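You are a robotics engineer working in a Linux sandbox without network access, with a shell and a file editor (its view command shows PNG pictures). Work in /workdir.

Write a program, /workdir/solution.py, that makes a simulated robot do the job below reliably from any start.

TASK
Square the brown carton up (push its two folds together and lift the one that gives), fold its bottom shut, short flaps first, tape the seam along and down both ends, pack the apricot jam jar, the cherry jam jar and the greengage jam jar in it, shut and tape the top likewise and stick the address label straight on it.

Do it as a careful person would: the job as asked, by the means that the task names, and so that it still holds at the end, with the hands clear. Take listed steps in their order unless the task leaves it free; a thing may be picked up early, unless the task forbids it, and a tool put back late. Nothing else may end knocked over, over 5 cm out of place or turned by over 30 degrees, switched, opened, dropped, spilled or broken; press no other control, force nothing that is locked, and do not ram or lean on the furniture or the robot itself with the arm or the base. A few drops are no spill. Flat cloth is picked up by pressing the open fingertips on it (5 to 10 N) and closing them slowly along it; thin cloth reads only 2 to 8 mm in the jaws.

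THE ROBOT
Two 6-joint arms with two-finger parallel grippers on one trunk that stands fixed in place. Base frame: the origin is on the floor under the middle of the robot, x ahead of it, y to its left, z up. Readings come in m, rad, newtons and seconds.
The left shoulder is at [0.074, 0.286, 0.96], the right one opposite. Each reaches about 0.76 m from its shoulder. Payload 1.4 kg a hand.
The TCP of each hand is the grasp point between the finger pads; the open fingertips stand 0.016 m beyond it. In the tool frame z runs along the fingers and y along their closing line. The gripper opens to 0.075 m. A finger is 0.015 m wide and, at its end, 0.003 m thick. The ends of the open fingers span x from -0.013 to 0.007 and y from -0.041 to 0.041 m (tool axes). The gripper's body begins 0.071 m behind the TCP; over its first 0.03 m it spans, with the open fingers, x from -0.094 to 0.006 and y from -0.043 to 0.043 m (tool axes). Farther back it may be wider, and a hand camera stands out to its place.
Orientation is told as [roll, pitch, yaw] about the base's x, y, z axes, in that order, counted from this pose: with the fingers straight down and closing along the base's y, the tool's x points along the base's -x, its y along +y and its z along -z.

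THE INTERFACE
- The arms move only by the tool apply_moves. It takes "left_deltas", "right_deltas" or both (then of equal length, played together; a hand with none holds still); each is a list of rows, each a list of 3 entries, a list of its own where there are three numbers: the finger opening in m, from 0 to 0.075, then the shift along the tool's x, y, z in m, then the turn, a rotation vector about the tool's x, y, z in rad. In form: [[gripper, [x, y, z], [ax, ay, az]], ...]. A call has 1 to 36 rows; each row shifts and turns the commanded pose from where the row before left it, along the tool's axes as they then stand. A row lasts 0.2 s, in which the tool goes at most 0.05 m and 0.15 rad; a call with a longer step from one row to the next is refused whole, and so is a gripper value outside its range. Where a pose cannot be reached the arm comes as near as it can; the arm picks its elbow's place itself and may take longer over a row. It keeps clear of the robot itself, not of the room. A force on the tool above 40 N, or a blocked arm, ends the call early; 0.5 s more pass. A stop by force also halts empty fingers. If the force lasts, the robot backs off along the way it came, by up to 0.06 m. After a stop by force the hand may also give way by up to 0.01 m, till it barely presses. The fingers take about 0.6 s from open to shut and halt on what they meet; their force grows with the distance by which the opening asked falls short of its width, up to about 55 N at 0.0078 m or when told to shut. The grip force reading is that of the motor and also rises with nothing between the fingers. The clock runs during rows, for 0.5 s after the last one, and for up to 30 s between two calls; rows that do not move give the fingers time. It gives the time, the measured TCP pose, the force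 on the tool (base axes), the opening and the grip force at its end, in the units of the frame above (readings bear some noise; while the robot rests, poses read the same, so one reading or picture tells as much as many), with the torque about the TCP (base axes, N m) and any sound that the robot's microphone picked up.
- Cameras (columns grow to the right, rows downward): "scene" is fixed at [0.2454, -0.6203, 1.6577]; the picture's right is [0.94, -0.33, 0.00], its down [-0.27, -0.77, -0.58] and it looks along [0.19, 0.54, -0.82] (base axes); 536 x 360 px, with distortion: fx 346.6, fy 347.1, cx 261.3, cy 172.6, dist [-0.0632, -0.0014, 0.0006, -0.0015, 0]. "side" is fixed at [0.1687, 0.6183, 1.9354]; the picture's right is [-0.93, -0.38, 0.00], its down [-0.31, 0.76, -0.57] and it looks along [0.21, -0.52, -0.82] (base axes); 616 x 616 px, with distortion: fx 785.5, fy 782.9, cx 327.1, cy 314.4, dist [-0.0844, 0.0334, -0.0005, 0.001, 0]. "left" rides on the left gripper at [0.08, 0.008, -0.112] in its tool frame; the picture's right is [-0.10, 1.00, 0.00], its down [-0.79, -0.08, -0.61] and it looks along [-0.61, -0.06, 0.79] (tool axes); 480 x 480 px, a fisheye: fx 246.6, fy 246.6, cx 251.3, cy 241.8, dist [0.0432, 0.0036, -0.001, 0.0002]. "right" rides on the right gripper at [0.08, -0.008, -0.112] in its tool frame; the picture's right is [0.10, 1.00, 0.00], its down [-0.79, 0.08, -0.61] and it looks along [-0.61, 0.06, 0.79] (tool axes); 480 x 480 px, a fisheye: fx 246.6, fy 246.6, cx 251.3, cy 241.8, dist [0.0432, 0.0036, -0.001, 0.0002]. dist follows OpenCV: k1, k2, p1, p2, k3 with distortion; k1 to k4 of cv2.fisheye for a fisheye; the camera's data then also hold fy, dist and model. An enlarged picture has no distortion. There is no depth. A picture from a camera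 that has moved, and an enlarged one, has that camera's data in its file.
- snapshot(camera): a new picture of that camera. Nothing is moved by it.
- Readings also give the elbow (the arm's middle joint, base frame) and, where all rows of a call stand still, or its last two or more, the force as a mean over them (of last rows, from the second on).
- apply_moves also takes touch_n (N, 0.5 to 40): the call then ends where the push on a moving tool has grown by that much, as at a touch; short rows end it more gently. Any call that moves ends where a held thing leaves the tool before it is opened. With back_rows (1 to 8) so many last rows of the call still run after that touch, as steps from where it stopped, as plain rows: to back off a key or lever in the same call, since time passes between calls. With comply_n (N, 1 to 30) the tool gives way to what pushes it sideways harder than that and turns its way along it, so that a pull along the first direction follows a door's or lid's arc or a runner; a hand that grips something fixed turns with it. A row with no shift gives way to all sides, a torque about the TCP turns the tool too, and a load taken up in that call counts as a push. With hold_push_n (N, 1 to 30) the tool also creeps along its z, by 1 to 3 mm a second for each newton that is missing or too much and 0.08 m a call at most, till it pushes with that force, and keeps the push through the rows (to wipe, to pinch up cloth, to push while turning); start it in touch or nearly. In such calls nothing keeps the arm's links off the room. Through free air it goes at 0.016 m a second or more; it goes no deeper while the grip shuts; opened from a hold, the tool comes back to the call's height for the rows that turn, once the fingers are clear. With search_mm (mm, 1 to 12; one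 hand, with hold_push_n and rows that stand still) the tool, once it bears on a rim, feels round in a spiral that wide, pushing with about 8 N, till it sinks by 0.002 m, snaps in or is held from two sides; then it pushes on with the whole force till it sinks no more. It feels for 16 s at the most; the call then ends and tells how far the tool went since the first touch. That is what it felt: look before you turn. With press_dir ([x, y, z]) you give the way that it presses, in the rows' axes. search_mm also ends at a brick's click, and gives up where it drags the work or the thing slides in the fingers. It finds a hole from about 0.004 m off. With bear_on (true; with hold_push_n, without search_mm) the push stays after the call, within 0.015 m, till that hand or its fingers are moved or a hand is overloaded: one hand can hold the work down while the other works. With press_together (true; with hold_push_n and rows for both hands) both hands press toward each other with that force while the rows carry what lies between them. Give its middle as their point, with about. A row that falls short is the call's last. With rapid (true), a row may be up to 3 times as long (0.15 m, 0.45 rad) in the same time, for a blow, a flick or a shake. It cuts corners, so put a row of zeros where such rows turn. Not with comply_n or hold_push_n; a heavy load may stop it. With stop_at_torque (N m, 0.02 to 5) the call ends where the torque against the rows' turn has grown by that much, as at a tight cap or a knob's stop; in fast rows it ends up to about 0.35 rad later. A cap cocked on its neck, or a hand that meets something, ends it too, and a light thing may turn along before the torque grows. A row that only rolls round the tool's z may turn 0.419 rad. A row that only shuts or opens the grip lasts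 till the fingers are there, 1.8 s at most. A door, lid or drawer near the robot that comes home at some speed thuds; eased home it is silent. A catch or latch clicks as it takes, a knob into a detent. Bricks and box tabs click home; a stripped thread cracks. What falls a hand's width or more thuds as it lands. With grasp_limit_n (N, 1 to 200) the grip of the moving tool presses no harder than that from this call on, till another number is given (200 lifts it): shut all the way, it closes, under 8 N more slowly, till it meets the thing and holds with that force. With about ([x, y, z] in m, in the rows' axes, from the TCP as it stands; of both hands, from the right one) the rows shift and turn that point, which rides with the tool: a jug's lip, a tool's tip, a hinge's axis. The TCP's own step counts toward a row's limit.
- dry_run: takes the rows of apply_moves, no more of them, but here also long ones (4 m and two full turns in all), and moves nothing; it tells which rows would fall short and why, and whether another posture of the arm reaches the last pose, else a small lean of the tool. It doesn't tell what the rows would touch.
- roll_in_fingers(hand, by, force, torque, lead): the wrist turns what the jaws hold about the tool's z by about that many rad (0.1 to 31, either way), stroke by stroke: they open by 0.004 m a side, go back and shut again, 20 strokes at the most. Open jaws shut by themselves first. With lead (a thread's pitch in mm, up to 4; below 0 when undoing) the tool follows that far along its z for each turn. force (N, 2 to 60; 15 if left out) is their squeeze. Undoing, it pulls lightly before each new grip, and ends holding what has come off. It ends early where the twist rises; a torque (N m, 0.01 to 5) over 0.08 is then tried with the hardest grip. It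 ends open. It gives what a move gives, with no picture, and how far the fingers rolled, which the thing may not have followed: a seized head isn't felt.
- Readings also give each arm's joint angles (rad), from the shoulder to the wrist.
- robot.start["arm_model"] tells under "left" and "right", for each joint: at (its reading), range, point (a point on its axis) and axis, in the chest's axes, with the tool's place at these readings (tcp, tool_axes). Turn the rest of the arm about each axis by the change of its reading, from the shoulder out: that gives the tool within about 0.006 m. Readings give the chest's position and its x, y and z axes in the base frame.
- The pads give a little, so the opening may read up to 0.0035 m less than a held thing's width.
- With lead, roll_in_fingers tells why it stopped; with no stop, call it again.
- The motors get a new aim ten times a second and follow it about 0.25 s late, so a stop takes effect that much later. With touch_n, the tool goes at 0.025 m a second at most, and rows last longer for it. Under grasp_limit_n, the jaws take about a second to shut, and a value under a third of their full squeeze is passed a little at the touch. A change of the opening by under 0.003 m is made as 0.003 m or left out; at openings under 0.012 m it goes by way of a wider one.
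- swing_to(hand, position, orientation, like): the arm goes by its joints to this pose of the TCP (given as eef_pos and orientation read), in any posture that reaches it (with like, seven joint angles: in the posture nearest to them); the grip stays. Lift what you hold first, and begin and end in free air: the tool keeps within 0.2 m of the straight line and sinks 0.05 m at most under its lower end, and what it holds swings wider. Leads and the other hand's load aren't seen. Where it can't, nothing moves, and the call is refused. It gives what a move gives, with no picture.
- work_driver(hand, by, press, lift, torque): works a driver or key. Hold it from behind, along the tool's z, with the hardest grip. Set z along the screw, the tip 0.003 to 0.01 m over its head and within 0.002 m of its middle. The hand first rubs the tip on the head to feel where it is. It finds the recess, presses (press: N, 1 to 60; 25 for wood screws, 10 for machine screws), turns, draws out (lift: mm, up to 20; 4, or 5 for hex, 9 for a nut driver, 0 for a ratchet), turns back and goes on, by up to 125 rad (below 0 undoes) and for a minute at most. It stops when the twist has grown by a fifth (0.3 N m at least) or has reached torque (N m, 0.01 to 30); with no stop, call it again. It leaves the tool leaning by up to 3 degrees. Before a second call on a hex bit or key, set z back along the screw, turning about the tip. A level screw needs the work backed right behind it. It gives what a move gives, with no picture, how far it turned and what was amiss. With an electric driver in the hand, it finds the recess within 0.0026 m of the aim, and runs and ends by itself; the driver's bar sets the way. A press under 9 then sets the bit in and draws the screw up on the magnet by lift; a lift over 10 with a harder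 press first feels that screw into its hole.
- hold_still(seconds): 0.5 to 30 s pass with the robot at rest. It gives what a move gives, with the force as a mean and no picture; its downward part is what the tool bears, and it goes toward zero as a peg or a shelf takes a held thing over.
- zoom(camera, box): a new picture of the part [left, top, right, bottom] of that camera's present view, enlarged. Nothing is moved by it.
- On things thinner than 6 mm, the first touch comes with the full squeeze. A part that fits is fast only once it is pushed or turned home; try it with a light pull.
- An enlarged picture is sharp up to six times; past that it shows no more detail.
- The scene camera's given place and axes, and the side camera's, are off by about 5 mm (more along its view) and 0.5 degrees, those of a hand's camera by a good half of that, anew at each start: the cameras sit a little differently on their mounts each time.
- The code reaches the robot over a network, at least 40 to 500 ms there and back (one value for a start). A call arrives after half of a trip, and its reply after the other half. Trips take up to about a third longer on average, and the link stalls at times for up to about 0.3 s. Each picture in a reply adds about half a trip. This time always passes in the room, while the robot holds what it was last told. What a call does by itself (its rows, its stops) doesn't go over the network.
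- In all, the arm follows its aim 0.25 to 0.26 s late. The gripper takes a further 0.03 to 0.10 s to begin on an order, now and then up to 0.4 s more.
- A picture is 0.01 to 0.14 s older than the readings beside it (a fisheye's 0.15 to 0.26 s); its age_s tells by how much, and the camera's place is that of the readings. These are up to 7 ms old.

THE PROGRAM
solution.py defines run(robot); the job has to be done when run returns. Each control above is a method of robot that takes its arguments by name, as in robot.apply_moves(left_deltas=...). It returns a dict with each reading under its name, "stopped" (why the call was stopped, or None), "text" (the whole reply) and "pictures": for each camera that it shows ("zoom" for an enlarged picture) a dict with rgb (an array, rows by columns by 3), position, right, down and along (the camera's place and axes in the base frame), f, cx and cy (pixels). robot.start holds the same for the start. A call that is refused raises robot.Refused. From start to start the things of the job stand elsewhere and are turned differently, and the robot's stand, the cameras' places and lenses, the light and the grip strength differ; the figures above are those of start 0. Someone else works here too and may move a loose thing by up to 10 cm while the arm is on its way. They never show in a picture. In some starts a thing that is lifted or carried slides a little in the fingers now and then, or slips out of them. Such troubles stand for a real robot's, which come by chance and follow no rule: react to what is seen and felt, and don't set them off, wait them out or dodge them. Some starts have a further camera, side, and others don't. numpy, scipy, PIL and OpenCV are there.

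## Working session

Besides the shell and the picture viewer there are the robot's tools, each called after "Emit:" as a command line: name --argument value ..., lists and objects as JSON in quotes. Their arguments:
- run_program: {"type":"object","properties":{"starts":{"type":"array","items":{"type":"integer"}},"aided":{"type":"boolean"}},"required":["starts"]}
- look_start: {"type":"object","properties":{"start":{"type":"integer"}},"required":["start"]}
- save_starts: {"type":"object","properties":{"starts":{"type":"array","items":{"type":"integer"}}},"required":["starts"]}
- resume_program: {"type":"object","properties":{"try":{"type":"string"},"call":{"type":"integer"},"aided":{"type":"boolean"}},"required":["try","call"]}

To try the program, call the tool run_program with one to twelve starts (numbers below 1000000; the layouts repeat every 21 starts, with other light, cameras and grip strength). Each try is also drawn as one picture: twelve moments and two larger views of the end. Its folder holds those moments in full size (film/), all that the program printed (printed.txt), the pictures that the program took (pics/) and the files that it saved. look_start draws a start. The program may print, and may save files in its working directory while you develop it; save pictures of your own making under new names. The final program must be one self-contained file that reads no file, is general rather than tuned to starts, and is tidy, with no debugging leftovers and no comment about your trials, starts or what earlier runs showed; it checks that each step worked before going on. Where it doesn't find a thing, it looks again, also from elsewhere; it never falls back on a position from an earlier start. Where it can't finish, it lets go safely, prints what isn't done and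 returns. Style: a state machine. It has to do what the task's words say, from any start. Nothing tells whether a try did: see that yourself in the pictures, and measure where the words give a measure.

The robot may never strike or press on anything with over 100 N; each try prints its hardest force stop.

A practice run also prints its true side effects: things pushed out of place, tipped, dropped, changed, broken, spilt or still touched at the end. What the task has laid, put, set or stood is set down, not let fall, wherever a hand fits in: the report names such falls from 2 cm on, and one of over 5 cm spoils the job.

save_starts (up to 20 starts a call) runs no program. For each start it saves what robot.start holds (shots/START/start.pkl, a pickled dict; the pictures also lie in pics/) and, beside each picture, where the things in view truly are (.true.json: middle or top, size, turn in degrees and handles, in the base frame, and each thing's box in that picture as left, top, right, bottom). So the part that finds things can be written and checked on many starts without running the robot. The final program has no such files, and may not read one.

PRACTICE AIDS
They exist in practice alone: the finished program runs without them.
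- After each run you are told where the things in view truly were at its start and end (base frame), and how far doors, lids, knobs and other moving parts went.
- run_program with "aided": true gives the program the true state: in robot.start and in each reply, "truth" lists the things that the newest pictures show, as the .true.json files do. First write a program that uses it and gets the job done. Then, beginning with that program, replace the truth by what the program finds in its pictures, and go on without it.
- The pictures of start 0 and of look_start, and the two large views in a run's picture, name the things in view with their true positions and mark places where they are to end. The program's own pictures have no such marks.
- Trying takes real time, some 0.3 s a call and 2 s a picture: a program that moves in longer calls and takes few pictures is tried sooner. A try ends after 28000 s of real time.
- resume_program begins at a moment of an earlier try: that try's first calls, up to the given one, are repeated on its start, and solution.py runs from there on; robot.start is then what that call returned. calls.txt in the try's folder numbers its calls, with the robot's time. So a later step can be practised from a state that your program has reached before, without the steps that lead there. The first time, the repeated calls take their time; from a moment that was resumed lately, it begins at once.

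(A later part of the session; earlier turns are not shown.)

```bash
cd /workdir/dev; wc -l *.py mk.sh; cat mk.sh; cat kin.py
```

```text
    43 ba0.py
    75 ba1.py
     9 ba2.py
    19 ba3.py
    89 bot0.py
    25 col.py
   153 dbg.py
    21 dog.py
    19 e1.py
    62 e2.py
    29 e_door.py
    19 e_gun.py
    19 e_long.py
    19 e_over.py
    27 e_pinhook.py
    18 e_short.py
    36 e_stand.py
    51 e_tape.py
    26 e_wedge.py
    16 ev.py
   175 job1.py
   220 job2.py
   182 job3.py
   135 kin.py
     4 main.py
    77 mock.py
    11 mont.py
   199 motion.py
    17 off.py
    47 reg.py
    82 see0.py
   106 see1.py
   175 see2.py
    53 see3.py
    70 shapes.py
     1 top.py
     3 mk.sh
  2332 total
#!/bin/bash
# usage: [RES=run/state_N.pkl] [FROM=state] [UNTIL=state] [DOG=s] ./mk.sh [extra files after dbg.py]
cd /workdir/dev; (cat kin.py motion.py shapes.py main.py $(ls see*.py 2>/dev/null) job?.py dbg.py "$@"; if [ -n "$RES" ]; then echo "STATE = '$(base64 -w0 /workdir/runs/$RES)'"; fi; [ -n "$FROM" ] && echo "FROM = '$FROM'"; [ -n "$UNTIL" ] && echo "UNTIL = '$UNTIL'"; sed "s/DOGTIME/${DOG:-600}/g" dog.py) > /workdir/solution.py; python3 -m py_compile /workdir/solution.py && echo ok; date
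import math
import re
from collections import namedtuple
import numpy as np
import cv2
from scipy.linalg import block_diag
from scipy.sparse import coo_matrix
from scipy.sparse.csgraph import connected_components
from scipy.spatial.transform import Rotation as Rot

def vec(*a): return np.array(a, float)
def unit(v):
    v = np.asarray(v, float); return v / (np.linalg.norm(v) + 1e-12)
def norm(v): return float(np.linalg.norm(v))
def rotv(v): return Rot.from_rotvec(v).as_matrix()
def logr(R): return Rot.from_matrix(R).as_rotvec()
def rx(a): return rotv([a, 0, 0])
def ry(a): return rotv([0, a, 0])
def rz(a): return rotv([0, 0, a])
rad = math.radians
deg = math.degrees
X, Y, Z = np.eye(3)
DOWN = np.diag([-1., 1, -1])
def from_rpy(o): return Rot.from_euler('xyz', o).as_matrix() @ DOWN
def to_rpy(R): return Rot.from_matrix(R @ DOWN).as_euler('xyz')
def frame(z, x=None, y=None):
    z = unit(z)
    if x is not None:
        x = unit(np.asarray(x, float) - np.dot(x, z) * z); y = np.cross(z, x)
    else:
        y = unit(np.asarray(y, float) - np.dot(y, z) * z); x = np.cross(y, z)
    return np.column_stack([x, y, z])

BASE = {'left': vec(.06, .3, .96), 'right': vec(.06, -.3, .96)}
LO = vec(-2.58, -1.535, .035, -1.535, .035, -2.059)
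HI = vec(3.01, 2.059, 3.054, 1.535, 3.106, 2.059)
UP, FORE, BEND, L4, L5, OFF = .264, .2523, .2403, .074, .167, .044
ZEROS = {'left': np.zeros(6), 'right': np.zeros(6)}
def ik(hand, p, R):
    sg = 1 if hand == 'right' else -1
    w = p - OFF * R[:, 0] - L5 * R[:, 2] - BASE[hand]
    az = math.atan2(w[1], w[0])
    f, l = vec(math.cos(az), math.sin(az), 0), vec(-math.sin(az), math.cos(az), 0)
    z = R[:, 2]
    pitch = math.atan2(z @ f, z[2]) % (2 * math.pi)
    side = math.asin(np.clip(z @ l, -1, 1))
    a5 = -math.cos(pitch) * f + math.sin(pitch) * Z
    roll = math.atan2(np.cross(-a5, R[:, 0]) @ z, -a5 @ R[:, 0])
    r, h = w @ f - .02 - L4 * math.sin(pitch), w[2] - L4 * math.cos(pitch)
    d = math.hypot(r, h)
    c = (d * d - UP * UP - FORE * FORE) / (2 * UP * FORE)
    e = math.acos(np.clip(c, -1, 1))
    q2 = math.atan2(r, h) - math.atan2(FORE * math.sin(e), UP + FORE * math.cos(e))
    q3 = e + BEND
    q = vec(sg * az, q2, q3, pitch - q2 - q3, math.pi / 2 - sg * side, sg * roll)
    return q - ZEROS[hand], UP + FORE - d
HAND_BALLS = np.array([[-.08, -.029, -.086, .022], [-.08, .029, -.086, .022], [-.008, -.029, -.086, .022], [-.008, .029, -.086, .022],
                       [-.07, -.05, -.06, .026], [-.07, .05, -.06, .026], [.08, 0, -.112, .025], [-.044, 0, -.115, .034],
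                       [-.044, 0, -.167, .036]])
def trunk_gap(p, R):
    balls = p + HAND_BALLS[:, :3] @ R.T
    chest = np.hypot(np.maximum(balls[:, 0] - .162, 0), np.maximum(balls[:, 2] - .852, 0))
    post = np.hypot(np.maximum(np.hypot(balls[:, 0] - .06, np.abs(balls[:, 1]) - .3) - .057, 0), np.maximum(balls[:, 2] - .99, 0))
    return np.min(np.minimum(chest, post) - HAND_BALLS[:, 3])
def margin(hand, p, R):
    q, slack = ik(hand, p, R)
    return min(np.min(q - LO), np.min(HI - q), slack * 8, trunk_gap(p, R) * 8)
ARM_BALLS = np.array([
    [0, -7, 0, 5, 9], [0, -4, 34, -16, 21], [0, -4, -34, -16, 21], [0, -78, 45, -65, 19], [0, -78, -45, -65, 19], [0, -10, 36, -60, 27],
    [0, -10, -36, -60, 27], [0, -60, 0, -92, 37], [0, 86, 0, -122, 14], [0, 25, 0, -124, 12], [0, -44, 0, -161, 34],
    [1, 0, 0, -67, 48], [1, 16, 0, -36, 30], [1, -51, 0, -33, 33], [1, 20, 0, 5, 22], [1, -71, 0, -1, 33],
    [2, 0, 0, 0, 46], [2, -7, 0, -66, 43], [2, -4, 0, -121, 34], [2, -5, 0, -189, 48], [2, 10, 0, -254, 57]])
def arm_gap(left, right):
    """The room between the two arms at these poses, the hands' room from each other left out."""
    link, centres = ARM_BALLS[:, 0], []
    for hand, (p, R) in ('left', left), ('right', right):
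        _, elbow, knuckle, wrist = fk(hand, ik(hand, p, R)[0])[2]
        side = np.cross(Z, wrist - BASE[hand])
        origins = np.array([p, wrist, knuckle])
        axes = np.array([R, frame(wrist - knuckle, y=side), frame(knuckle - elbow, y=side)])
        centres.append(origins[link] + np.einsum('nij,nj->ni', axes[link], ARM_BALLS[:, 1:4] / 1000))
    gaps = np.linalg.norm(centres[0][:, None] - centres[1], axis=2) - (ARM_BALLS[:, 4:] + ARM_BALLS[:, 4]) / 1000
    in_hand = np.arange(len(link)) < 10
    return gaps[~(in_hand[:, None] & in_hand)].min()
def fk(hand, q):
    sg, q = 1 if hand == 'right' else -1, q + ZEROS[hand]
    az = sg * q[0]
    f, l = vec(math.cos(az), math.sin(az), 0), vec(-math.sin(az), math.cos(az), 0)
    d = lambda a: math.sin(a) * f + math.cos(a) * Z
    sh = BASE[hand] + .02 * f
    el = sh + UP * d(q[1]); j4 = el + FORE * d(q[1] + q[2] - BEND)
    pitch = q[1] + q[2] + q[3]
    w = j4 + L4 * d(pitch)
    side = -sg * (q[4] - math.pi / 2)
    z = math.cos(side) * d(pitch) + math.sin(side) * l
    a5 = -math.cos(pitch) * f + math.sin(pitch) * Z
    R = frame(z, x=rotv(z * sg * q[5]) @ -a5)
    return w + L5 * z + OFF * R[:, 0], R, [sh, el, j4, w]
def twists(hand, q, point):
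    """How a point that rides with the tool moves, and how the tool turns, with each joint."""
    p, R, _ = fk(hand, q)
    moved = [fk(hand, q + step)[:2] for step in np.eye(6) * 1e-4]
    return np.column_stack([np.r_[p2 + R2 @ R.T @ (point - p) - point, logr(R2 @ R.T)] for p2, R2 in moved]) / 1e-4


def fisheye(angle, k):
    square = angle * angle
    return angle * (1 + square * (k[0] + square * (k[1] + square * (k[2] + square * k[3]))))


def project(picture, points):
    """The pixels at which these points show."""
    x, y, z = np.moveaxis((points - picture['position']) @ picture['axes'], -1, 0)
    k = picture['dist']
    if picture.get('model') == 'fisheye':
        r = np.hypot(x, y) + 1e-12
        scale = fisheye(np.arctan2(r, z), k) / r
        u, v = x * scale, y * scale
    else:
        u, v = np.clip(x / z, -1.5, 1.5), np.clip(y / z, -1.5, 1.5)
        r2 = u * u + v * v
        scale = 1 + r2 * (k[0] + r2 * (k[1] + r2 * k[4]))
        u, v = u * scale + 2 * k[2] * u * v + k[3] * (r2 + 2 * u * u), v * scale + k[2] * (r2 + 2 * v * v) + 2 * k[3] * u * v
    return np.stack([picture['cx'] + picture['f'] * u, picture['cy'] + picture['fy'] * v], -1)


def rays_of(picture, pixels):
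    """The ways in which these pixels look, in the camera's axes."""
    flat = (pixels - [picture['cx'], picture['cy']]) / [picture['f'], picture['fy']]
    if picture.get('model') == 'fisheye':
        r, angles = np.hypot(*flat.T) + 1e-9, np.linspace(0, 1.6, 400)
        angle = np.interp(r, fisheye(angles, picture['dist']), angles)
        return np.column_stack([flat * (np.sin(angle) / r)[:, None], np.cos(angle)])
    rays = np.column_stack([cv2.undistortPoints(flat[:, None], np.eye(3), picture['dist'])[:, 0], np.ones(len(flat))])
    return rays / np.linalg.norm(rays, axis=1, keepdims=True)
```

```bash
cd /workdir/dev; cat motion.py shapes.py main.py
```

```text
HANDS = ('left', 'right')
DEAD_BAND = vec(.007, .021, .017, .018, .017, .014)
SAG = vec(0, 0, .003, 0, 0, 0)
STIFFNESS = vec(80, 80, 80, 10, 10, 10)
MOST_LEAD = .098
TIP = vec(-.003, 0, .016)
NONE = np.zeros(3)


class Aim:
    """Where a point of the tool is to be, how the tool is turned, and the force it is to exert there."""
    def __init__(self, p, R, grip=None, force=NONE, point=NONE, by_joints=False):
        self.p, self.R, self.grip = np.array(p, float), R, grip
        self.force, self.point, self.by_joints = np.array(force, float), np.array(point, float), by_joints

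    @property
    def tcp(self):
        return self.p - self.R @ self.point

    def at(self, point):
        return self.tcp + self.R @ point

    def but(self, shift=NONE, **changes):
        fields = dict(p=self.p, R=self.R, grip=self.grip, force=self.force, point=self.point)
        if 'point' in changes:
            fields['p'] = self.at(changes['point'])
        fields.update(changes)
        fields['p'] = fields['p'] + shift
        return Aim(**fields)

    def toward(self, other, t, hand):
        force = self.force + (other.force - self.force) * t
        grip = self.grip if other.grip is None else other.grip
        if other.by_joints:
            q0, q1 = ik(hand, self.tcp, self.R)[0], ik(hand, other.tcp, other.R)[0]
            p, R, _ = fk(hand, q0 + (q1 - q0) * t)
            return Aim(p + R @ other.point, R, grip, force, other.point)
        p0 = self.at(other.point)
        return Aim(p0 + (other.p - p0) * t, self.R @ rotv(logr(self.R.T @ other.R) * t), grip, force, other.point)


class Arm:
    """Turns aims into commands that make up for the joints' friction and softness."""
    def __init__(self, hand, reading):
        self.hand = hand
        self.read(reading)
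        self.aim = Aim(self.p, self.R, min(self.width, .075))
        self.sent = self.raw
        self.q_aim = self.q
        self.lag, self.trim = np.zeros(6), np.zeros(6)
        self.load, self.astray = None, False

    def read(self, reading):
        self.raw = vec(*reading[self.hand + '_eef_pos']), from_rpy(reading[self.hand + '_orientation'])
        self.force, self.width = vec(*reading[self.hand + '_contact_force']), reading[self.hand + '_grip_width']
        self.q = ik(self.hand, *self.raw)[0] + ZEROS[self.hand]
        self.p, self.R, _ = fk(self.hand, self.q)

    def set_zeros(self, zeros):
        ZEROS[self.hand] = zeros
        self.p, self.R, _ = fk(self.hand, self.q)
        self.aim = Aim(*fk(self.hand, self.q_aim)[:2], self.aim.grip)

    def at(self, point):
        return self.p + self.R @ point

    def miss(self):
        return self.at(self.aim.point) - self.aim.p

    def command(self, aim):
        q = ik(self.hand, aim.tcp, aim.R)[0]
        self.lag = np.clip(self.lag + (q - self.q_aim) / .003, -1, 1)
        self.aim, self.q_aim = aim, q
        torque = np.zeros(6)
        if aim.force.any():
            torque += twists(self.hand, q, aim.p)[:3].T @ aim.force
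        if self.load is not None:
            weight, centre = self.load
            torque += twists(self.hand, q, aim.at(centre))[:3].T @ (Z * weight)
        lead = DEAD_BAND * self.lag - SAG + self.trim + torque / STIFFNESS
        lead *= min(1, MOST_LEAD / (norm(fk(self.hand, q + lead)[0] - aim.tcp) + 1e-6))
        return fk(self.hand, np.clip(q + lead, SEND_LO, SEND_HI) - ZEROS[self.hand])[:2]

    def row_to(self, pose, grip):
        (p0, R0), self.sent = self.sent, pose
        return [float(np.clip(grip, 0, .075)), (R0.T @ (pose[0] - p0)).tolist(), logr(R0.T @ pose[1]).tolist()]

    def rebase(self):
        """After a stop the command is the measured pose."""
        self.sent = self.raw
        self.aim, self.q_aim = Aim(self.p, self.R, self.aim.grip), self.q


SEND_LO, SEND_HI = LO + vec(.01, .01, .3, .008, .01, .01), HI - .008


class Body:
    """Both arms."""
    def __init__(self, robot):
        self.robot = robot
        self.arms = {hand: Arm(hand, robot.start) for hand in HANDS}
        self.left, self.right = self.arms['left'], self.arms['right']
        self.heard = ''

    def call(self, name, **args):
        reply = getattr(self.robot, name)(**args)
        self.heard += ''.join(line for line in reply['text'].split('\n') if line.startswith('heard'))
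        if 'left_eef_pos' in reply:
            for arm in self.arms.values():
                arm.read(reply)
        return reply

    def move(self, speed=.18, rest=0, options=None, **ways):
        """Plays lists of aims, both hands in step; tells why the robot stopped, if it did.
        A stop for something that left the fingers is passed over: the steps check their grips themselves."""
        ways = {hand: [way] if isinstance(way, Aim) else list(way) for hand, way in ways.items() if way is not None}
        self.heard = ''
        for _ in range(3):
            standing = {hand: [arm.aim] for hand, arm in self.arms.items()}
            stopped, reached = self.play(ways, speed, rest, options or {})
            if 'left the tool' not in (stopped or ''):
                break
            ways = {**standing, **{hand: way[min(reached, len(way) - 1):] for hand, way in ways.items()}}
        return stopped

    def knots(self, ways, speed):
        """Each hand's aims from the present one on, and how far along the path each lies."""
        knots, marks = {hand: [self.arms[hand].aim] for hand in ways}, [0.]
        for k in range(max(len(way) for way in ways.values())):
            length = 1e-4
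            for hand, way in ways.items():
                a, goal = knots[hand][-1], way[min(k, len(way) - 1)]
                b = goal.but(grip=a.grip if goal.grip is None else goal.grip, by_joints=goal.by_joints)
                knots[hand].append(b)
                middle = a.toward(b, .5, hand)
                length = max(length, norm(middle.tcp - a.tcp) + norm(b.tcp - middle.tcp), norm(logr(a.R.T @ b.R)) / 3.3,
                             norm(b.force - a.force) / 300, .02 * speed if b.grip != a.grip else 0)
            marks.append(marks[-1] + length)
        return knots, marks

    def play(self, ways, speed, rest, options):
        """Turns the aims into rows and sends them; gives the reason of a stop and the number of the aim at hand."""
        knots, marks = self.knots(ways, speed)
        count = max(1, math.ceil(marks[-1] / (.2 * speed) + .7))
        pace = np.minimum(1, .55 * np.minimum(np.arange(1, count + 1), np.arange(count, 0, -1) * .8))
        poses, grips, numbers = {hand: [self.arms[hand].sent] for hand in ways}, {hand: [] for hand in ways}, []
        for s in list(np.cumsum(pace) / pace.sum() * marks[-1]) + [marks[-1]] * rest:
            k = min(int(np.searchsorted(marks, s - 1e-9)), len(marks) - 1) - 1
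            t = min(1., (s - marks[k]) / (marks[k + 1] - marks[k]))
            aims = {hand: knots[hand][k].toward(knots[hand][k + 1], t, hand) for hand in ways}
            ends = {hand: (poses[hand][-1], self.arms[hand].command(aims[hand])) for hand in ways}
            parts = max(1, *(math.ceil(max(norm(p1 - p0) / .0495, norm(logr(R0.T @ R1)) / .149)) for (p0, R0), (p1, R1) in ends.values()))
            numbers += [k] * parts
            for hand, ((p0, R0), (p1, R1)) in ends.items():
                poses[hand] += [(p0 + (p1 - p0) * i / parts, R0 @ rotv(logr(R0.T @ R1) * i / parts)) for i in range(1, parts + 1)]
                grips[hand] += [aims[hand].grip] * parts
        size = math.ceil(len(numbers) / math.ceil(len(numbers) / 36))
        for first in range(0, len(numbers), size):
            rows = {hand + '_deltas': [self.arms[hand].row_to(pose, grip) for pose, grip in
                                       zip(poses[hand][first + 1:first + size + 1], grips[hand][first:])] for hand in ways}
            reply = self.call('apply_moves', **rows, **options)
            if reply['stopped']:
                for arm in self.arms.values():
                    arm.rebase()
                row = re.search(r'row (\d+)', reply['stopped'])
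                return reply['stopped'], numbers[first + (int(row[1]) - 1 if row else 0)]
            for hand, told in re.findall(r'(left|right) hand out of reach(.*)', reply['text']):
                arm, short = self.arms[hand], re.search(rf'row {len(rows[hand + "_deltas"])}: [^;]*; short by ([\d.]+) m', told)
                if short and float(short[1]) > .015:
                    arm.rebase()
                    arm.astray = True
                    return 'out of reach', numbers[first]
                arm.astray = arm.astray or bool(short)
        return None, len(marks)

    def swing(self, hand, aim):
        """Goes by the joints through free air; this also puts the command on a known pose."""
        arm = self.arms[hand]
        arm.trim = np.zeros(6)
        p, R = arm.command(aim.but(grip=arm.aim.grip))
        self.call('swing_to', hand=hand, position=p.tolist(), orientation=to_rpy(R).tolist())
        arm.sent, arm.astray = (p, R), False

    def settle(self, *hands, tries=2, within=.002):
        """Trims the commands until the hands, in free air, read as aimed."""
        for _ in range(tries):
            off = [self.arms[hand] for hand in hands
                   if norm(self.arms[hand].at(self.arms[hand].aim.point) - self.arms[hand].aim.p) > within
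                   or norm(logr(self.arms[hand].R.T @ self.arms[hand].aim.R)) > 6 * within]
            if not off:
                return
            for arm in off:
                error = arm.q_aim - arm.q
                big = np.abs(error) > .003
                turned = big & (error * arm.lag < 0)
                arm.trim += np.where(big & (turned | (np.abs(arm.lag) > .9)), .8 * error, 0)
                arm.lag = np.where(big, np.sign(error), arm.lag)
            self.move(rest=1, **{arm.hand: arm.aim for arm in off})


TABLE = .74
LONG, WIDE, FLAP = .107, .077, .076
SEAM_ON_FLAPS, SEAM_ON_BOTTOM = .174, .1
SIDES = NEAR, FAR, LEFT, RIGHT = (-1, 0), (1, 0), (0, 1), (0, -1)
UPRIGHT, SHUT = (0, 0, 0, 0), (90, 90, 90, 90)
WORK_YAW = rad(-30)
Pose = namedtuple('Pose', 'centre yaw')


class Flat:
    """The flat carton: s runs from its left fold to its right one, d from its middle toward the robot."""
    def __init__(self, centre, yaw):
        self.centre, self.yaw = vec(centre[0], centre[1], TABLE), yaw
        self.Q = rz(yaw)
        self.e, self.n = -self.Q[:, 1], -self.Q[:, 0]

    def at(self, s, d, z=0.):
        return self.centre + self.e * (s - .18) + self.n * d + Z * z


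class Box:
    """The standing carton: s runs along the seam away from the robot, t to the left of it, h up from the seam."""
    def __init__(self, centre, yaw, seam, skew=0., angles=UPRIGHT):
        self.centre, self.yaw, self.seam, self.skew = vec(centre[0], centre[1], TABLE), yaw, seam, skew
        self.angles = tuple(angles)
        self.Q = rz(yaw)
        self.e, self.w = self.Q[:, 0], self.Q[:, 1]
        self.across = self.e * skew + self.w * math.sqrt(1 - skew * skew)
        self.pose = vec(centre[0], centre[1], yaw, skew)

    def but(self, **changes):
        return Box(**{**dict(centre=self.centre, yaw=self.yaw, seam=self.seam, skew=self.skew, angles=self.angles), **changes})

    def at(self, s, t, h=0.):
        return self.centre + self.e * s + self.w * t + Z * (self.seam + h)

    def way(self, s, t, h):
        return self.Q @ vec(s, t, h)

    def flap(self, side, angle):
        """The flap on that side, folded in by that many degrees: its hinge, the way up it, and its outward normal."""
        (s, t), a = side, rad(angle)
        outward = np.cross(self.across, Z) * s + self.w * t
        hinge = self.at(s * LONG, 0, -.006 if s else -.002) + self.across * t * WIDE
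        return hinge, Z * math.cos(a) - outward * math.sin(a), outward * math.cos(a) + Z * math.sin(a)


def pad(opening, side):
    """The end of one finger's pad, in the tool's axes."""
    return vec(-.003, side * opening / 2, .016)


def first_in_reach(options, aims_of, least=.08):
    """The first option whose aims keep the joints off their ends, else the one that comes nearest to that."""
    best = None
    for option in options:
        room = min(margin(hand, aim.tcp, aim.R) for hand, aim in aims_of(option))
        if room >= least:
            return option
        if best is None or room > best[0]:
            best = room, option
    return best[1]


def leaning(hand, aim, axis, least=0.):
    """The aim with the tool turned about that axis, by the least angle that brings it well into reach."""
    aims = [aim.but(R=rotv(axis * angle) @ aim.R) for angle in np.arange(least, least + 1, .025)]
    return first_in_reach(aims, lambda option: [(hand, option)])


class Trouble(Exception):
    """A step that could not be done."""
```

```bash
cd /workdir/dev; cat job1.py job2.py
```

```text
JARS, JAR_TOP, JAR_LOAD = ('apricot jam jar', 'cherry jam jar', 'greengage jam jar'), .812, (1.5, TIP)
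LOOKOUTS = np.array([[.39, -.9, 2.47, .6, 1.69, -1.41], [-.58, -.35, 2.02, 1.14, .83, -1.63], [-.27, .9, .97, 1.25, .65, -.37],
                     [-.07, .2, 2.4, -.45, .77, 1.29], [.22, -.26, 2.15, .55, 1.36, .4]])
SKEW, HELD_AT = .1, .235
ROLLER, GUN_LOAD = vec(.1965, .0333, -.004), (4., vec(.09, -.02, 0))


class Job(Body):
    def __init__(self, robot):
        super().__init__(robot)
        self.attempts, self.mounts = {}, {}
        self.fixed = [camera for camera in robot.start['pictures'] if camera not in HANDS]
        self.end, self.seam, self.packed = 'bottom', SEAM_ON_FLAPS, 0

    def attempt(self, what, most):
        """Counts the attempts at a step, from 0, and gives up after the last."""
        count = self.attempts[what] = self.attempts.get(what, -1) + 1
        if count >= most:
            raise Trouble('could not ' + what)
        return count

    def park(self, *hands):
        aims = {hand: Aim(vec(.24, .46 if hand == 'left' else -.46, 1.02), DOWN, by_joints=True) for hand in hands}
        self.move(speed=.3, **aims)

    def picture(self, camera):
        picture = self.call('snapshot', camera=camera)['pictures'][camera]
        picture = {**picture, 'camera': camera, 'q': self.arms[camera].q if camera in HANDS else None,
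                   'axes': np.column_stack([picture['right'], picture['down'], picture['along']])}
        picture = corrected(picture, np.zeros(6), self.mounts.get(camera, np.zeros(6)))
        return unblocked(picture, [(arm.p, arm.R, arm.width) for arm in self.arms.values()])

    def peering(self, hand, box):
        """A pose in which that hand's camera has the whole carton in view: the left from its near end, the right from its side."""
        if hand == 'left':
            aim = Aim(box.at(-.1, 0, .14), frame(-Z, x=-box.e), .075)
            return leaning(hand, aim, -box.w, .6).but(by_joints=True)
        aim = Aim(box.at(.02, -.12, .125), frame(-Z, x=-box.w), .075)
        return leaning(hand, aim, box.e, .6).but(by_joints=True)

    def peer(self, box, *hands):
        box = Box(box.centre, box.yaw, self.seam)
        self.move(speed=.3, **{hand: self.peering(hand, box) for hand in hands})
        for hand in hands:
            self.picture(hand)

    def calibrate(self):
        """Looks at the table from several postures, to learn how the hands and cameras truly lie."""
        self.park(*HANDS)
        pictures = [self.picture(camera) for camera in self.fixed]
        for posture in LOOKOUTS:
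            self.move(speed=.3, rest=1, **{hand: Aim(*fk(hand, posture)[:2], .075, by_joints=True) for hand in HANDS})
            pictures += [self.picture(hand) for hand in HANDS]
        zeros, self.mounts, agreeing = calibration(pictures)
        print('calibration', {k: np.round(zeros[k] * 1e3) for k in HANDS}, {k: np.round(v * 1e3) for k, v in self.mounts.items()}, agreeing)
        for hand in HANDS:
            self.arms[hand].set_zeros(zeros[hand])
        return 'survey'

    def survey(self):
        self.park(*HANDS)
        for camera in self.robot.start['pictures']:
            self.picture(camera)
        self.find_scene()
        return 'pry'

    def pry(self):
        """Slides a finger under the upper bottom flap of the flat carton, against the other hand, and pinches it."""
        attempt = self.attempt('open the flat carton', 6)
        flat = self.find_flat()
        opening, tip = .06, vec(-.003, .033, .016)
        push = unit(-flat.n - flat.e * .48)

        def hook(s, d, z, tilt, force=NONE):
            return Aim(flat.at(s, d, z), flat.Q @ rz(SKEW) @ ry(-tilt) @ rz(math.pi / 2) @ DOWN, opening, force, tip)

        def pin(z, force=NONE):
            return Aim(flat.at(.125, -.105, z), rz(-.6) @ ry(-.8) @ rz(1.25) @ DOWN, 0, force, TIP)

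        low = first_in_reach(np.arange(.95, .6, -.05), lambda tilt: [('right', hook(.275, .146, -.005, tilt))])
        self.move(left=pin(.13).but(by_joints=True), right=hook(.265, .13, .15, low).but(by_joints=True), speed=.25)
        self.picture('right')
        self.move(left=pin(.04), right=hook(.265, .1, .03, low), speed=.2)
        self.settle('left', 'right')
        self.picture('left'); self.picture('right')
        self.move(left=pin(.008, -Z * 2), right=hook(.265, .1, .006, low, -Z * 2), speed=.05)
        self.show('down')
        level = self.right.at(tip)[2] - .005 + (0, -.003, .003, 0, -.006, .006)[attempt] - TABLE
        self.move(left=pin(.008, -Z * 6), right=[hook(.27, .11, level + .022, low), hook(.275, .146, level + .016, low),
                                                     hook(.275, .144, level, low)], speed=.07)
        self.settle('right', within=.0015)
        self.show('hover')
        for s, d, z, tilt, force in (.26, .11, -.002, low, 0), (.26, .11, .012, low + .05, 1.2), (.258, .102, .07, 1.02, 2), \
                                    (.248, .079, .06, 1.02, 3.2):
            stopped = self.move(right=hook(s, d, level + z, tilt, push * force + Z * (z > .01) * .5),
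                                left=pin(.008, -Z * 6 - push * force / 2), speed=.05)
            self.show('in', 'right'); self.depth()
            if stopped:
                break
        else:
            self.move(right=self.right.aim.but(point=TIP, grip=0, shift=self.right.R[:, 1] * .03), rest=3)
            self.depth(); self.angles(); self.show('shut')
            if .001 < self.right.width < .0055:
                return 'square'
        self.move(left=pin(.06), right=[hook(.26, .09, .025, low), hook(.26, .14, .025, low), hook(.26, .14, .12, low)], speed=.08)
        self.park(*HANDS)
        return 'pry'

    def hanging(self, place, yaw, tilt):
        """The right hand with the carton hanging from it, and the carton's axes: along, up its flaps, across."""
        Q = rz(yaw) @ ry(math.pi / 2 - tilt)
        aim = Aim(place, Q @ rz(SKEW) @ ry(-math.pi / 2) @ rz(math.pi / 2) @ DOWN, 0, point=TIP)
        return aim, Q @ -Y, Q @ -X, Q @ Z

    def square(self):
        """Lifts the carton by its flap and pushes the free fold toward the held one, well past square."""
        place = vec(.42, self.spot.centre[1] + .04, 1.02)

        def door(angle, force, gap=.007, yaw=.35):
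            hold, e, d, w = self.hanging(place, yaw, tilt)
            a = rad(angle)
            along, out = -math.cos(a) * e - math.sin(a) * w, math.cos(a) * w - math.sin(a) * e
            touch = place - e * (HELD_AT - .15) - d * .06 + w * .008 + along * .12 + out * gap
            lean = np.interp(angle, [0, 70], [.3, 1.1])
            return dict(left=Aim(touch, frame(-d - lean * out, x=along), 0, -out * force, TIP),
                        right=hold.but(point=hold.R.T @ (touch - hold.tcp), force=out * force * .9))

        tilt = .45
        for tilt in np.arange(.45, .8, .05):
            if all(margin(hand, aim.tcp, aim.R) > .08 for angle in (0, 60, 130) for hand, aim in door(angle, 0).items()):
                break
        held = self.right.aim.but(force=NONE, p=self.right.at(TIP))
        start = door(0, 0, .045)
        self.move(left=self.left.aim.but(vec(-.02, .05, .12), force=NONE), right=held.but(vec(-.01, .02, .05)), speed=.12)
        aside = start['left'].but(Z * .05, R=ry(-.25) @ start['left'].R)
        self.move(left=aside.but(Y * .1, by_joints=True), speed=.25)
        self.move(right=[self.hanging(place + vec(-.01, 0, -.07), .3, .9)[0], self.hanging(place, .35, tilt)[0]], speed=.15)
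        self.move(left=[aside, start['left']], right=start['right'], speed=.15)
        self.picture('left'); self.angles('hang')
        for angles in [(2, 1), (20, 3.5), (40, 3.5), (60, 3), (80, 2.5), (100, 2), (116, 2), (134, 2)],:
            way = [door(*step) for step in angles]
            self.move(speed=.1, rest=12, **{hand: [aims[hand] for aims in way] for hand in HANDS})
            self.angles('door')
        way = [door(100, 0), door(70, 0, .03)]
        self.move(speed=.12, **{hand: [aims[hand] for aims in way] for hand in HANDS})
        self.picture('left'); self.angles('sprung')
        return 'stand'

    def stand(self):
        """Sets the carton down on its top flaps, on one edge first, and eases it over onto the other."""
        box = self.spot
        yaw = box.yaw + math.pi / 2

        def grip_at(tilt):
            return box.centre + box.e * (HELD_AT - .255) + box.w * (.074 - .206 * math.sin(tilt) + .148 * math.cos(tilt) - .148) \
                + Z * (.206 * math.cos(tilt) + .148 * math.sin(tilt))

        tilt = first_in_reach(np.arange(.2, .52, .03), lambda t: [('right', self.hanging(grip_at(t) + Z * .01, yaw, t)[0])], .04)
        down = self.hanging(grip_at(tilt), yaw, tilt)[0]
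        self.move(left=self.left.aim.but(vec(0, .12, .05), force=NONE), speed=.2)
        self.park('left')
        self.move(right=[self.hanging(down.p + Z * .035, yaw, tilt + .1)[0], down.but(Z * .003)], speed=.13)
        self.show('down', 'right'); self.angles(f'tilt {tilt:.2f}')
        opening = .035
        finger = pad(opening, np.sign(down.R[:, 1] @ box.w))
        way = [Aim(grip_at(tilt * k) + Z * .012 * (1 - k) + box.w * .008 * (1 - k), self.hanging(NONE, yaw, tilt + .35 * (1 - k))[0].R,
                   opening, point=finger) for k in (.7, .35, 0)]
        self.move(right=down.but(Z * .003, grip=.012), rest=1)
        self.move(right=way, speed=.1)
        self.angles('eased')
        self.move(right=[way[-1].but(Z * .055 + box.w * .005, R=rotv(box.e * .12) @ way[-1].R), way[-1].but(Z * .095 - box.w * .06, R=rotv(box.e * .12) @ way[-1].R)], speed=.12)
        self.park('right')
        self.picture('scene'); self.angles('stands')
        return 'fold_short'

    def fold_short(self):
        """Each hand pushes one short flap in; the right one's open fingers end up holding both."""
        self.attempt('fold the short flaps of the ' + self.end, 3)
        self.peer(self.spot, *HANDS)
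        box = self.box = self.find_box()
        offset = np.clip(box.skew * .15, 0, .03)

        def near(angle, force, gap=.004):
            hinge, up, out = box.flap(-1, 0, angle)
            R = frame(rotv(-box.w * np.interp(angle, [0, 45, 90], [.2, .35, 1.1])) @ -Z, x=-box.w)
            opening, t = (.036, -.003 - offset * (1 - angle / 100)) if angle < 80 else (.014, -.039)
            return Aim(hinge + box.way(box.skew * t * (angle == 0), t, 0) + up * np.interp(angle, [48, 92], [.06, .054]) + out * gap, R, opening, -out * force, pad(opening, 1))

        def far(angle, force, gap=.004):
            hinge, up, out = box.flap(1, 0, angle)
            aim = Aim(hinge - box.w * .003 + up * .063 + out * gap, frame(-Z, x=-box.w), .075, -out * force, pad(.075, -1) + X * .005)
            return leaning('right', aim, box.e, .3)

        left, right = near(0, 0, .014), far(0, 0, .014)
        self.move(left=[leaning('left', left.but(box.way(-.01, 0, .06)), -box.w).but(by_joints=True), left],
                  right=[leaning('right', right.but(box.way(0, -.01, .05)), box.e).but(by_joints=True), right], speed=.25)
        self.settle(*HANDS)
        self.picture('left'); self.picture('right')
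        self.move(left=[near(0, .5), near(6, 2)], right=[far(0, .5), far(6, 2)], speed=.08)
        force = 3.5
        for a, b in (16, 13), (32, 26), (48, 40):
            for _ in range(4):
                self.move(left=near(a, force), right=far(b, force), speed=.08)
                self.show(f'{a} {force:.1f}'); self.angles()
                lag = (self.right.miss() - self.left.miss()) @ box.e / 2
                force = np.clip(force + lag * 150, 2, 10)
                if lag < .006:
                    break
        self.move(left=[near(72, 3.5), near(92, 3.5), near(98, 3.5), near(98, 3.5)],
                  right=[far(50, 3), far(60, 3), far(78, 3), far(98, 3)], speed=.08)
        self.show('in'); self.angles()
        away = self.left.aim.but(force=NONE)
        self.move(left=[away.but(box.way(-.015, 0, .015)), away.but(box.way(-.08, 0, .06))], right=self.right.aim.but(force=-Z * 6), speed=.1)
        self.show('held'); self.angles()
        return 'fold_long'

    def fold_long(self):
        """The left hand pinches each long flap by its corner and turns it in, so that it takes a set."""

        def pinch(side, angle, grip=0, back=0., weight=0.):
            hinge, up, out = self.box.flap(0, side, angle)
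            R = frame(self.box.e * math.sin(lean) - up * math.cos(lean), x=-up)
            return Aim(hinge - self.box.e * .077 + up * .042 + out * .002 - R[:, 2] * back, R, grip, -Z * weight, TIP)

        for side in 1, -1:
            for lean in np.arange(1.3, .9, -.05):
                if all(margin('left', aim.tcp, aim.R) > .06 for aim in (pinch(side, 0, back=.055), pinch(side, 73), pinch(side, 44, back=.05))):
                    break
            print('lean', lean)
            self.move(left=pinch(side, 0, .045, .055), speed=.15, rest=1)
            self.picture('left')
            self.box = self.find_box()
            self.move(left=pinch(side, 0, .045, .04), speed=.15)
            self.settle('left')
            self.move(left=pinch(side, 0, .045), speed=.08)
            self.move(left=pinch(side, 0), rest=3)
            self.show('shut', 'left'); self.angles()
            if self.left.width < .001: raise Trouble('missed the long flap')
            self.move(left=[pinch(side, angle, weight=4) for angle in (5, 20, 36)], speed=.08)
            self.show('36', 'left'); self.angles()
            if side == 1:
                lifted = self.right.aim.but(force=NONE)
                self.move(right=[lifted.but(self.box.way(0, -.01, .02)), leaning('right', lifted.but(self.box.way(0, -.02, .1)), self.box.e)], speed=.12)
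            self.move(left=[pinch(side, angle, weight=4) for angle in (54, 73)], speed=.08, rest=15,
                      right=self.peering('right', self.box) if side == 1 else None)
            self.show('72', 'left'); self.angles()
            self.move(left=[pinch(side, 58, weight=2), pinch(side, 44)], speed=.1)
            if norm(self.box.centre - self.taping_spot.centre) > .015 or abs(self.box.yaw - WORK_YAW) > .08:
                self.box = Box(self.taping_spot.centre, WORK_YAW, self.seam)
                self.move(left=pinch(side, 44).but(force=Z * .5), speed=.06)
                self.settle('left')
            self.show('44', 'left'); self.angles()
            self.move(left=pinch(side, 44, .026), rest=1)
            self.move(left=pinch(side, 44, .026, .06), speed=.1)
            self.angles('let go')
        self.move(left=self.left.aim.but(self.box.way(0, .03, .06)))
        self.move(left=self.peering('left', self.box), speed=.25)
        self.picture('left'); self.picture('right')
        self.park('right')
        return 'fetch_gun'

    def fetch_gun(self):
        """Picks the tape gun up by its handle."""
        self.attempt('pick up the tape gun for the ' + self.end, 3)

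        def handle(place, yaw):
            aim = Aim(vec(place[0], place[1], TABLE + .025), frame(-Z, x=rz(yaw) @ X), .06)
            return leaning('right', aim, aim.R[:, 0], .2)

        grip = handle(*locate_gun(self.picture('scene'), vec(.66, -.26), (.6, .4), .002)[1:])
        self.move(right=[leaning('right', grip.but(vec(-.07, 0, .13)), -Y).but(by_joints=True),
                         leaning('right', grip.but(grip.R[:, 2] * -.07), -Y)], speed=.25)
        self.settle('right')
        if not MOCK:
            score, place, yaw = locate_gun(self.picture('right'), grip.p, (.36, .24), .001)
            print('gun', score, place, deg(yaw), 'coarse', grip.p)
            grip = handle(place, yaw)
        self.gun_grip = grip
        self.move(right=grip.but(grip.R[:, 2] * -.04), speed=.1)
        self.move(right=grip, speed=.07)
        self.move(right=grip.but(grip=0), rest=5)
        self.show('shut', 'right')
        if not MOCK and not .018 < self.right.width < .026: raise Trouble('missed the gun')
        self.right.load = GUN_LOAD
        self.move(right=[leaning('right', grip.but(vec(x, 0, z), grip=0), -Y) for x, z in ((-.01, .04), (-.05, .18))], speed=.12)
        return 'aim_gun'

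    def aim_gun(self):
        """Brings the gun to the far end and sees from the near one how far its roller is off the seam's line."""
        self.move(left=self.peering('left', self.box), speed=.25)
        self.settle('left')
        self.picture('left')
        box = self.box = self.find_box()
        gun, self.aside = self.roller, 0.
        self.move(right=[gun(.16, .04, -10).but(-box.w * .04, by_joints=True), gun(.14, -.01, -10)], speed=.2)
        self.settle('right')
        self.picture('left')
        self.aside = self.find_roller()
        self.move(left=self.straddle(.075, .062), right=gun(.14, -.065, -10), speed=.15)
        self.settle(*HANDS)
        self.picture('left')
        return 'tape'

    def roller(self, s, h, lean, force=NONE):
        """The right hand with the gun's roller over the seam's line and its handle leaning that many degrees ahead."""
        R = rz(self.box.yaw + math.pi / 2) @ rx(-rad(lean)) @ np.column_stack([-Z, Y, X])
        return Aim(self.box.at(s, self.aside, h), R, 0, force, ROLLER)

    def straddle(self, opening, h, down=0):
        """The left hand at the near end, a finger on each long flap."""
        box = self.box
        R = frame(rotv(-box.w * .4) @ -Z, x=-box.e)
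        return Aim(box.at(-.078, 0, h), R, opening, -Z * down, TIP + X * .008)

    def tape(self):
        """The left hand holds the long flaps shut while the gun goes up the far end, along the seam and down the near end."""
        box, gun, trim = self.box, self.roller, np.zeros(3)

        def steady(t, h, down=0):
            R = frame(rotv(-box.e * .6) @ -Z, x=-box.e)
            return leaning('left', Aim(box.at(-.015, t, h), R, .05, -Z * down, pad(.05, -1)), -box.w, .4)

        def roll(s, h, lean, push, down):
            aim = gun(s, h, lean, -box.e * push - Z * down)
            self.move(right=aim.but(trim), left=held.but(force=held.force + box.e * push * .7), speed=.05)
            miss = self.right.at(ROLLER) - aim.p
            free = [box.w] + [box.e] * (down > 6) + [Z] * (push < 0)
            trim[:] = np.clip(sum(way * ((trim - .6 * miss) @ way) for way in free), -.02, .02)
            at = box.Q.T @ (self.right.at(ROLLER) - box.at(0, 0))
            print(f'roll {s:.3f} {h:.3f} {lean} {push} {down} at', np.round(at * 1e3), 'true', self.true_roller(), 'F', np.round(box.Q.T @ self.right.force), self.heard[7:])
            return at

        def lay(back, *steps):
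            line = self.aside
            for shift in 0, .009, -.009, .018, -.018:
                self.aside, sounds = line + shift, ''
                for step in [back] * 2 * (shift != 0) + list(steps):
                    at = roll(*step)
                    sounds += self.heard
                if sounds.endswith('rip'):
                    return at
            raise Trouble('the gun lays no tape')

        held = self.straddle(.04, 0, 20)
        for way in [self.straddle(.075, .027, 4)], [self.straddle(.06, .018, 8), self.straddle(.04, .008, 14), held]:
            self.move(left=way, speed=.05)
        self.show('hold', 'left'); self.angles()
        roll(.121, -.068, -10, 1, 0)
        wall = lay((.121, -.066, -10, 1, 0), (.117, -.058, -10, 6, 0), (.117, -.04, -10, 7, 0), (.117, -.016, -10, 6, 0))[0]
        for h in np.arange(-.006, .036, .006):
            if roll(.117, h, -5, 3.2, 0)[0] < wall - .009:
                break
        roll(.1, .012, 0, 0, 9)
        lay((.095, .012, 0, 0, 2), (.08, .012, 0, 1.2, 9), (.055, .012, 0, 1.2, 9))
        lay((.06, .012, 0, 0, 2), (.027, .012, 0, 1.2, 9))
        lifted = held.but(box.way(-.03, 0, .03), force=NONE)
        self.move(left=[held.but(force=-Z * 3), lifted, lifted.but(box.way(0, .07, .01), R=rotv(-box.e * .5) @ lifted.R),
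                        steady(.07, .035), steady(.055, .015)], speed=.15)
        held = steady(.055, 0, 14)
        self.move(left=[steady(.055, 0, 3), held], speed=.06)
        self.show('steady', 'left'); self.angles()
        lay((.03, .012, 0, 0, 2), (-.015, .012, 16, 1.2, 9))
        lay((-.012, .012, 16, 0, 2), (-.05, .012, 36, 1.2, 9))
        level = lay((-.05, .012, 36, 0, 2), (-.072, .012, 54, 1.2, 9), (-.09, .012, 54, 1.2, 7))[2]
        for s in np.arange(-.102, -.15, -.007):
            if roll(s, level + .004, 54, 2, 3)[2] < level - .012:
                break
        roll(-.119, level - .03, 54, -2, 1.2)
        lay((-.121, level - .03, 54, -1, 1.2), (-.117, level - .034, 54, -5, 1.2), (-.117, level - .052, 54, -6, 1.2))
        roll(-.117, level - .066, 54, -6, 1.2)
        for lean in 42, 32, 22:
            roll(-.117, level - .066, lean, -2, 0)
            if 'snap' in self.heard:
                break
        self.move(right=[gun(-.135, -.05, 28), gun(-.14, .04, 15), gun(-.1, .06, 0).but(-box.w * .05)],
                  left=[steady(.055, 0, 8), steady(.06, .02), steady(.09, .05).but(box.e * -.03)], speed=.12)
        print('left the carton', self.heard)
        self.move(right=gun(.16, .06, 0).but(-box.w * .08, by_joints=True), left=self.peering('left', box), speed=.2)
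        self.picture('left')
        return 'return_gun'

    def return_gun(self):
        """Lays the gun down where it was."""
        grip = self.gun_grip.but(grip=0)
        over = leaning('right', grip.but(vec(-.06, 0, .14)), -Y)
        self.move(right=[over.but(by_joints=True), leaning('right', grip.but(Z * .03), -Y)], speed=.2)
        self.move(right=grip.but(Z * .004), speed=.05)
        self.right.load = None
        self.move(right=grip, speed=.05)
        self.show('laid', 'right')
        self.move(right=grip.but(grip=.05), rest=2)
        self.move(right=[grip.but(grip.R[:, 2] * -.05, grip=.05), over.but(grip=.05)], speed=.12)
        self.park('right')
        return 'tip_over' if self.end == 'bottom' else 'label'
```

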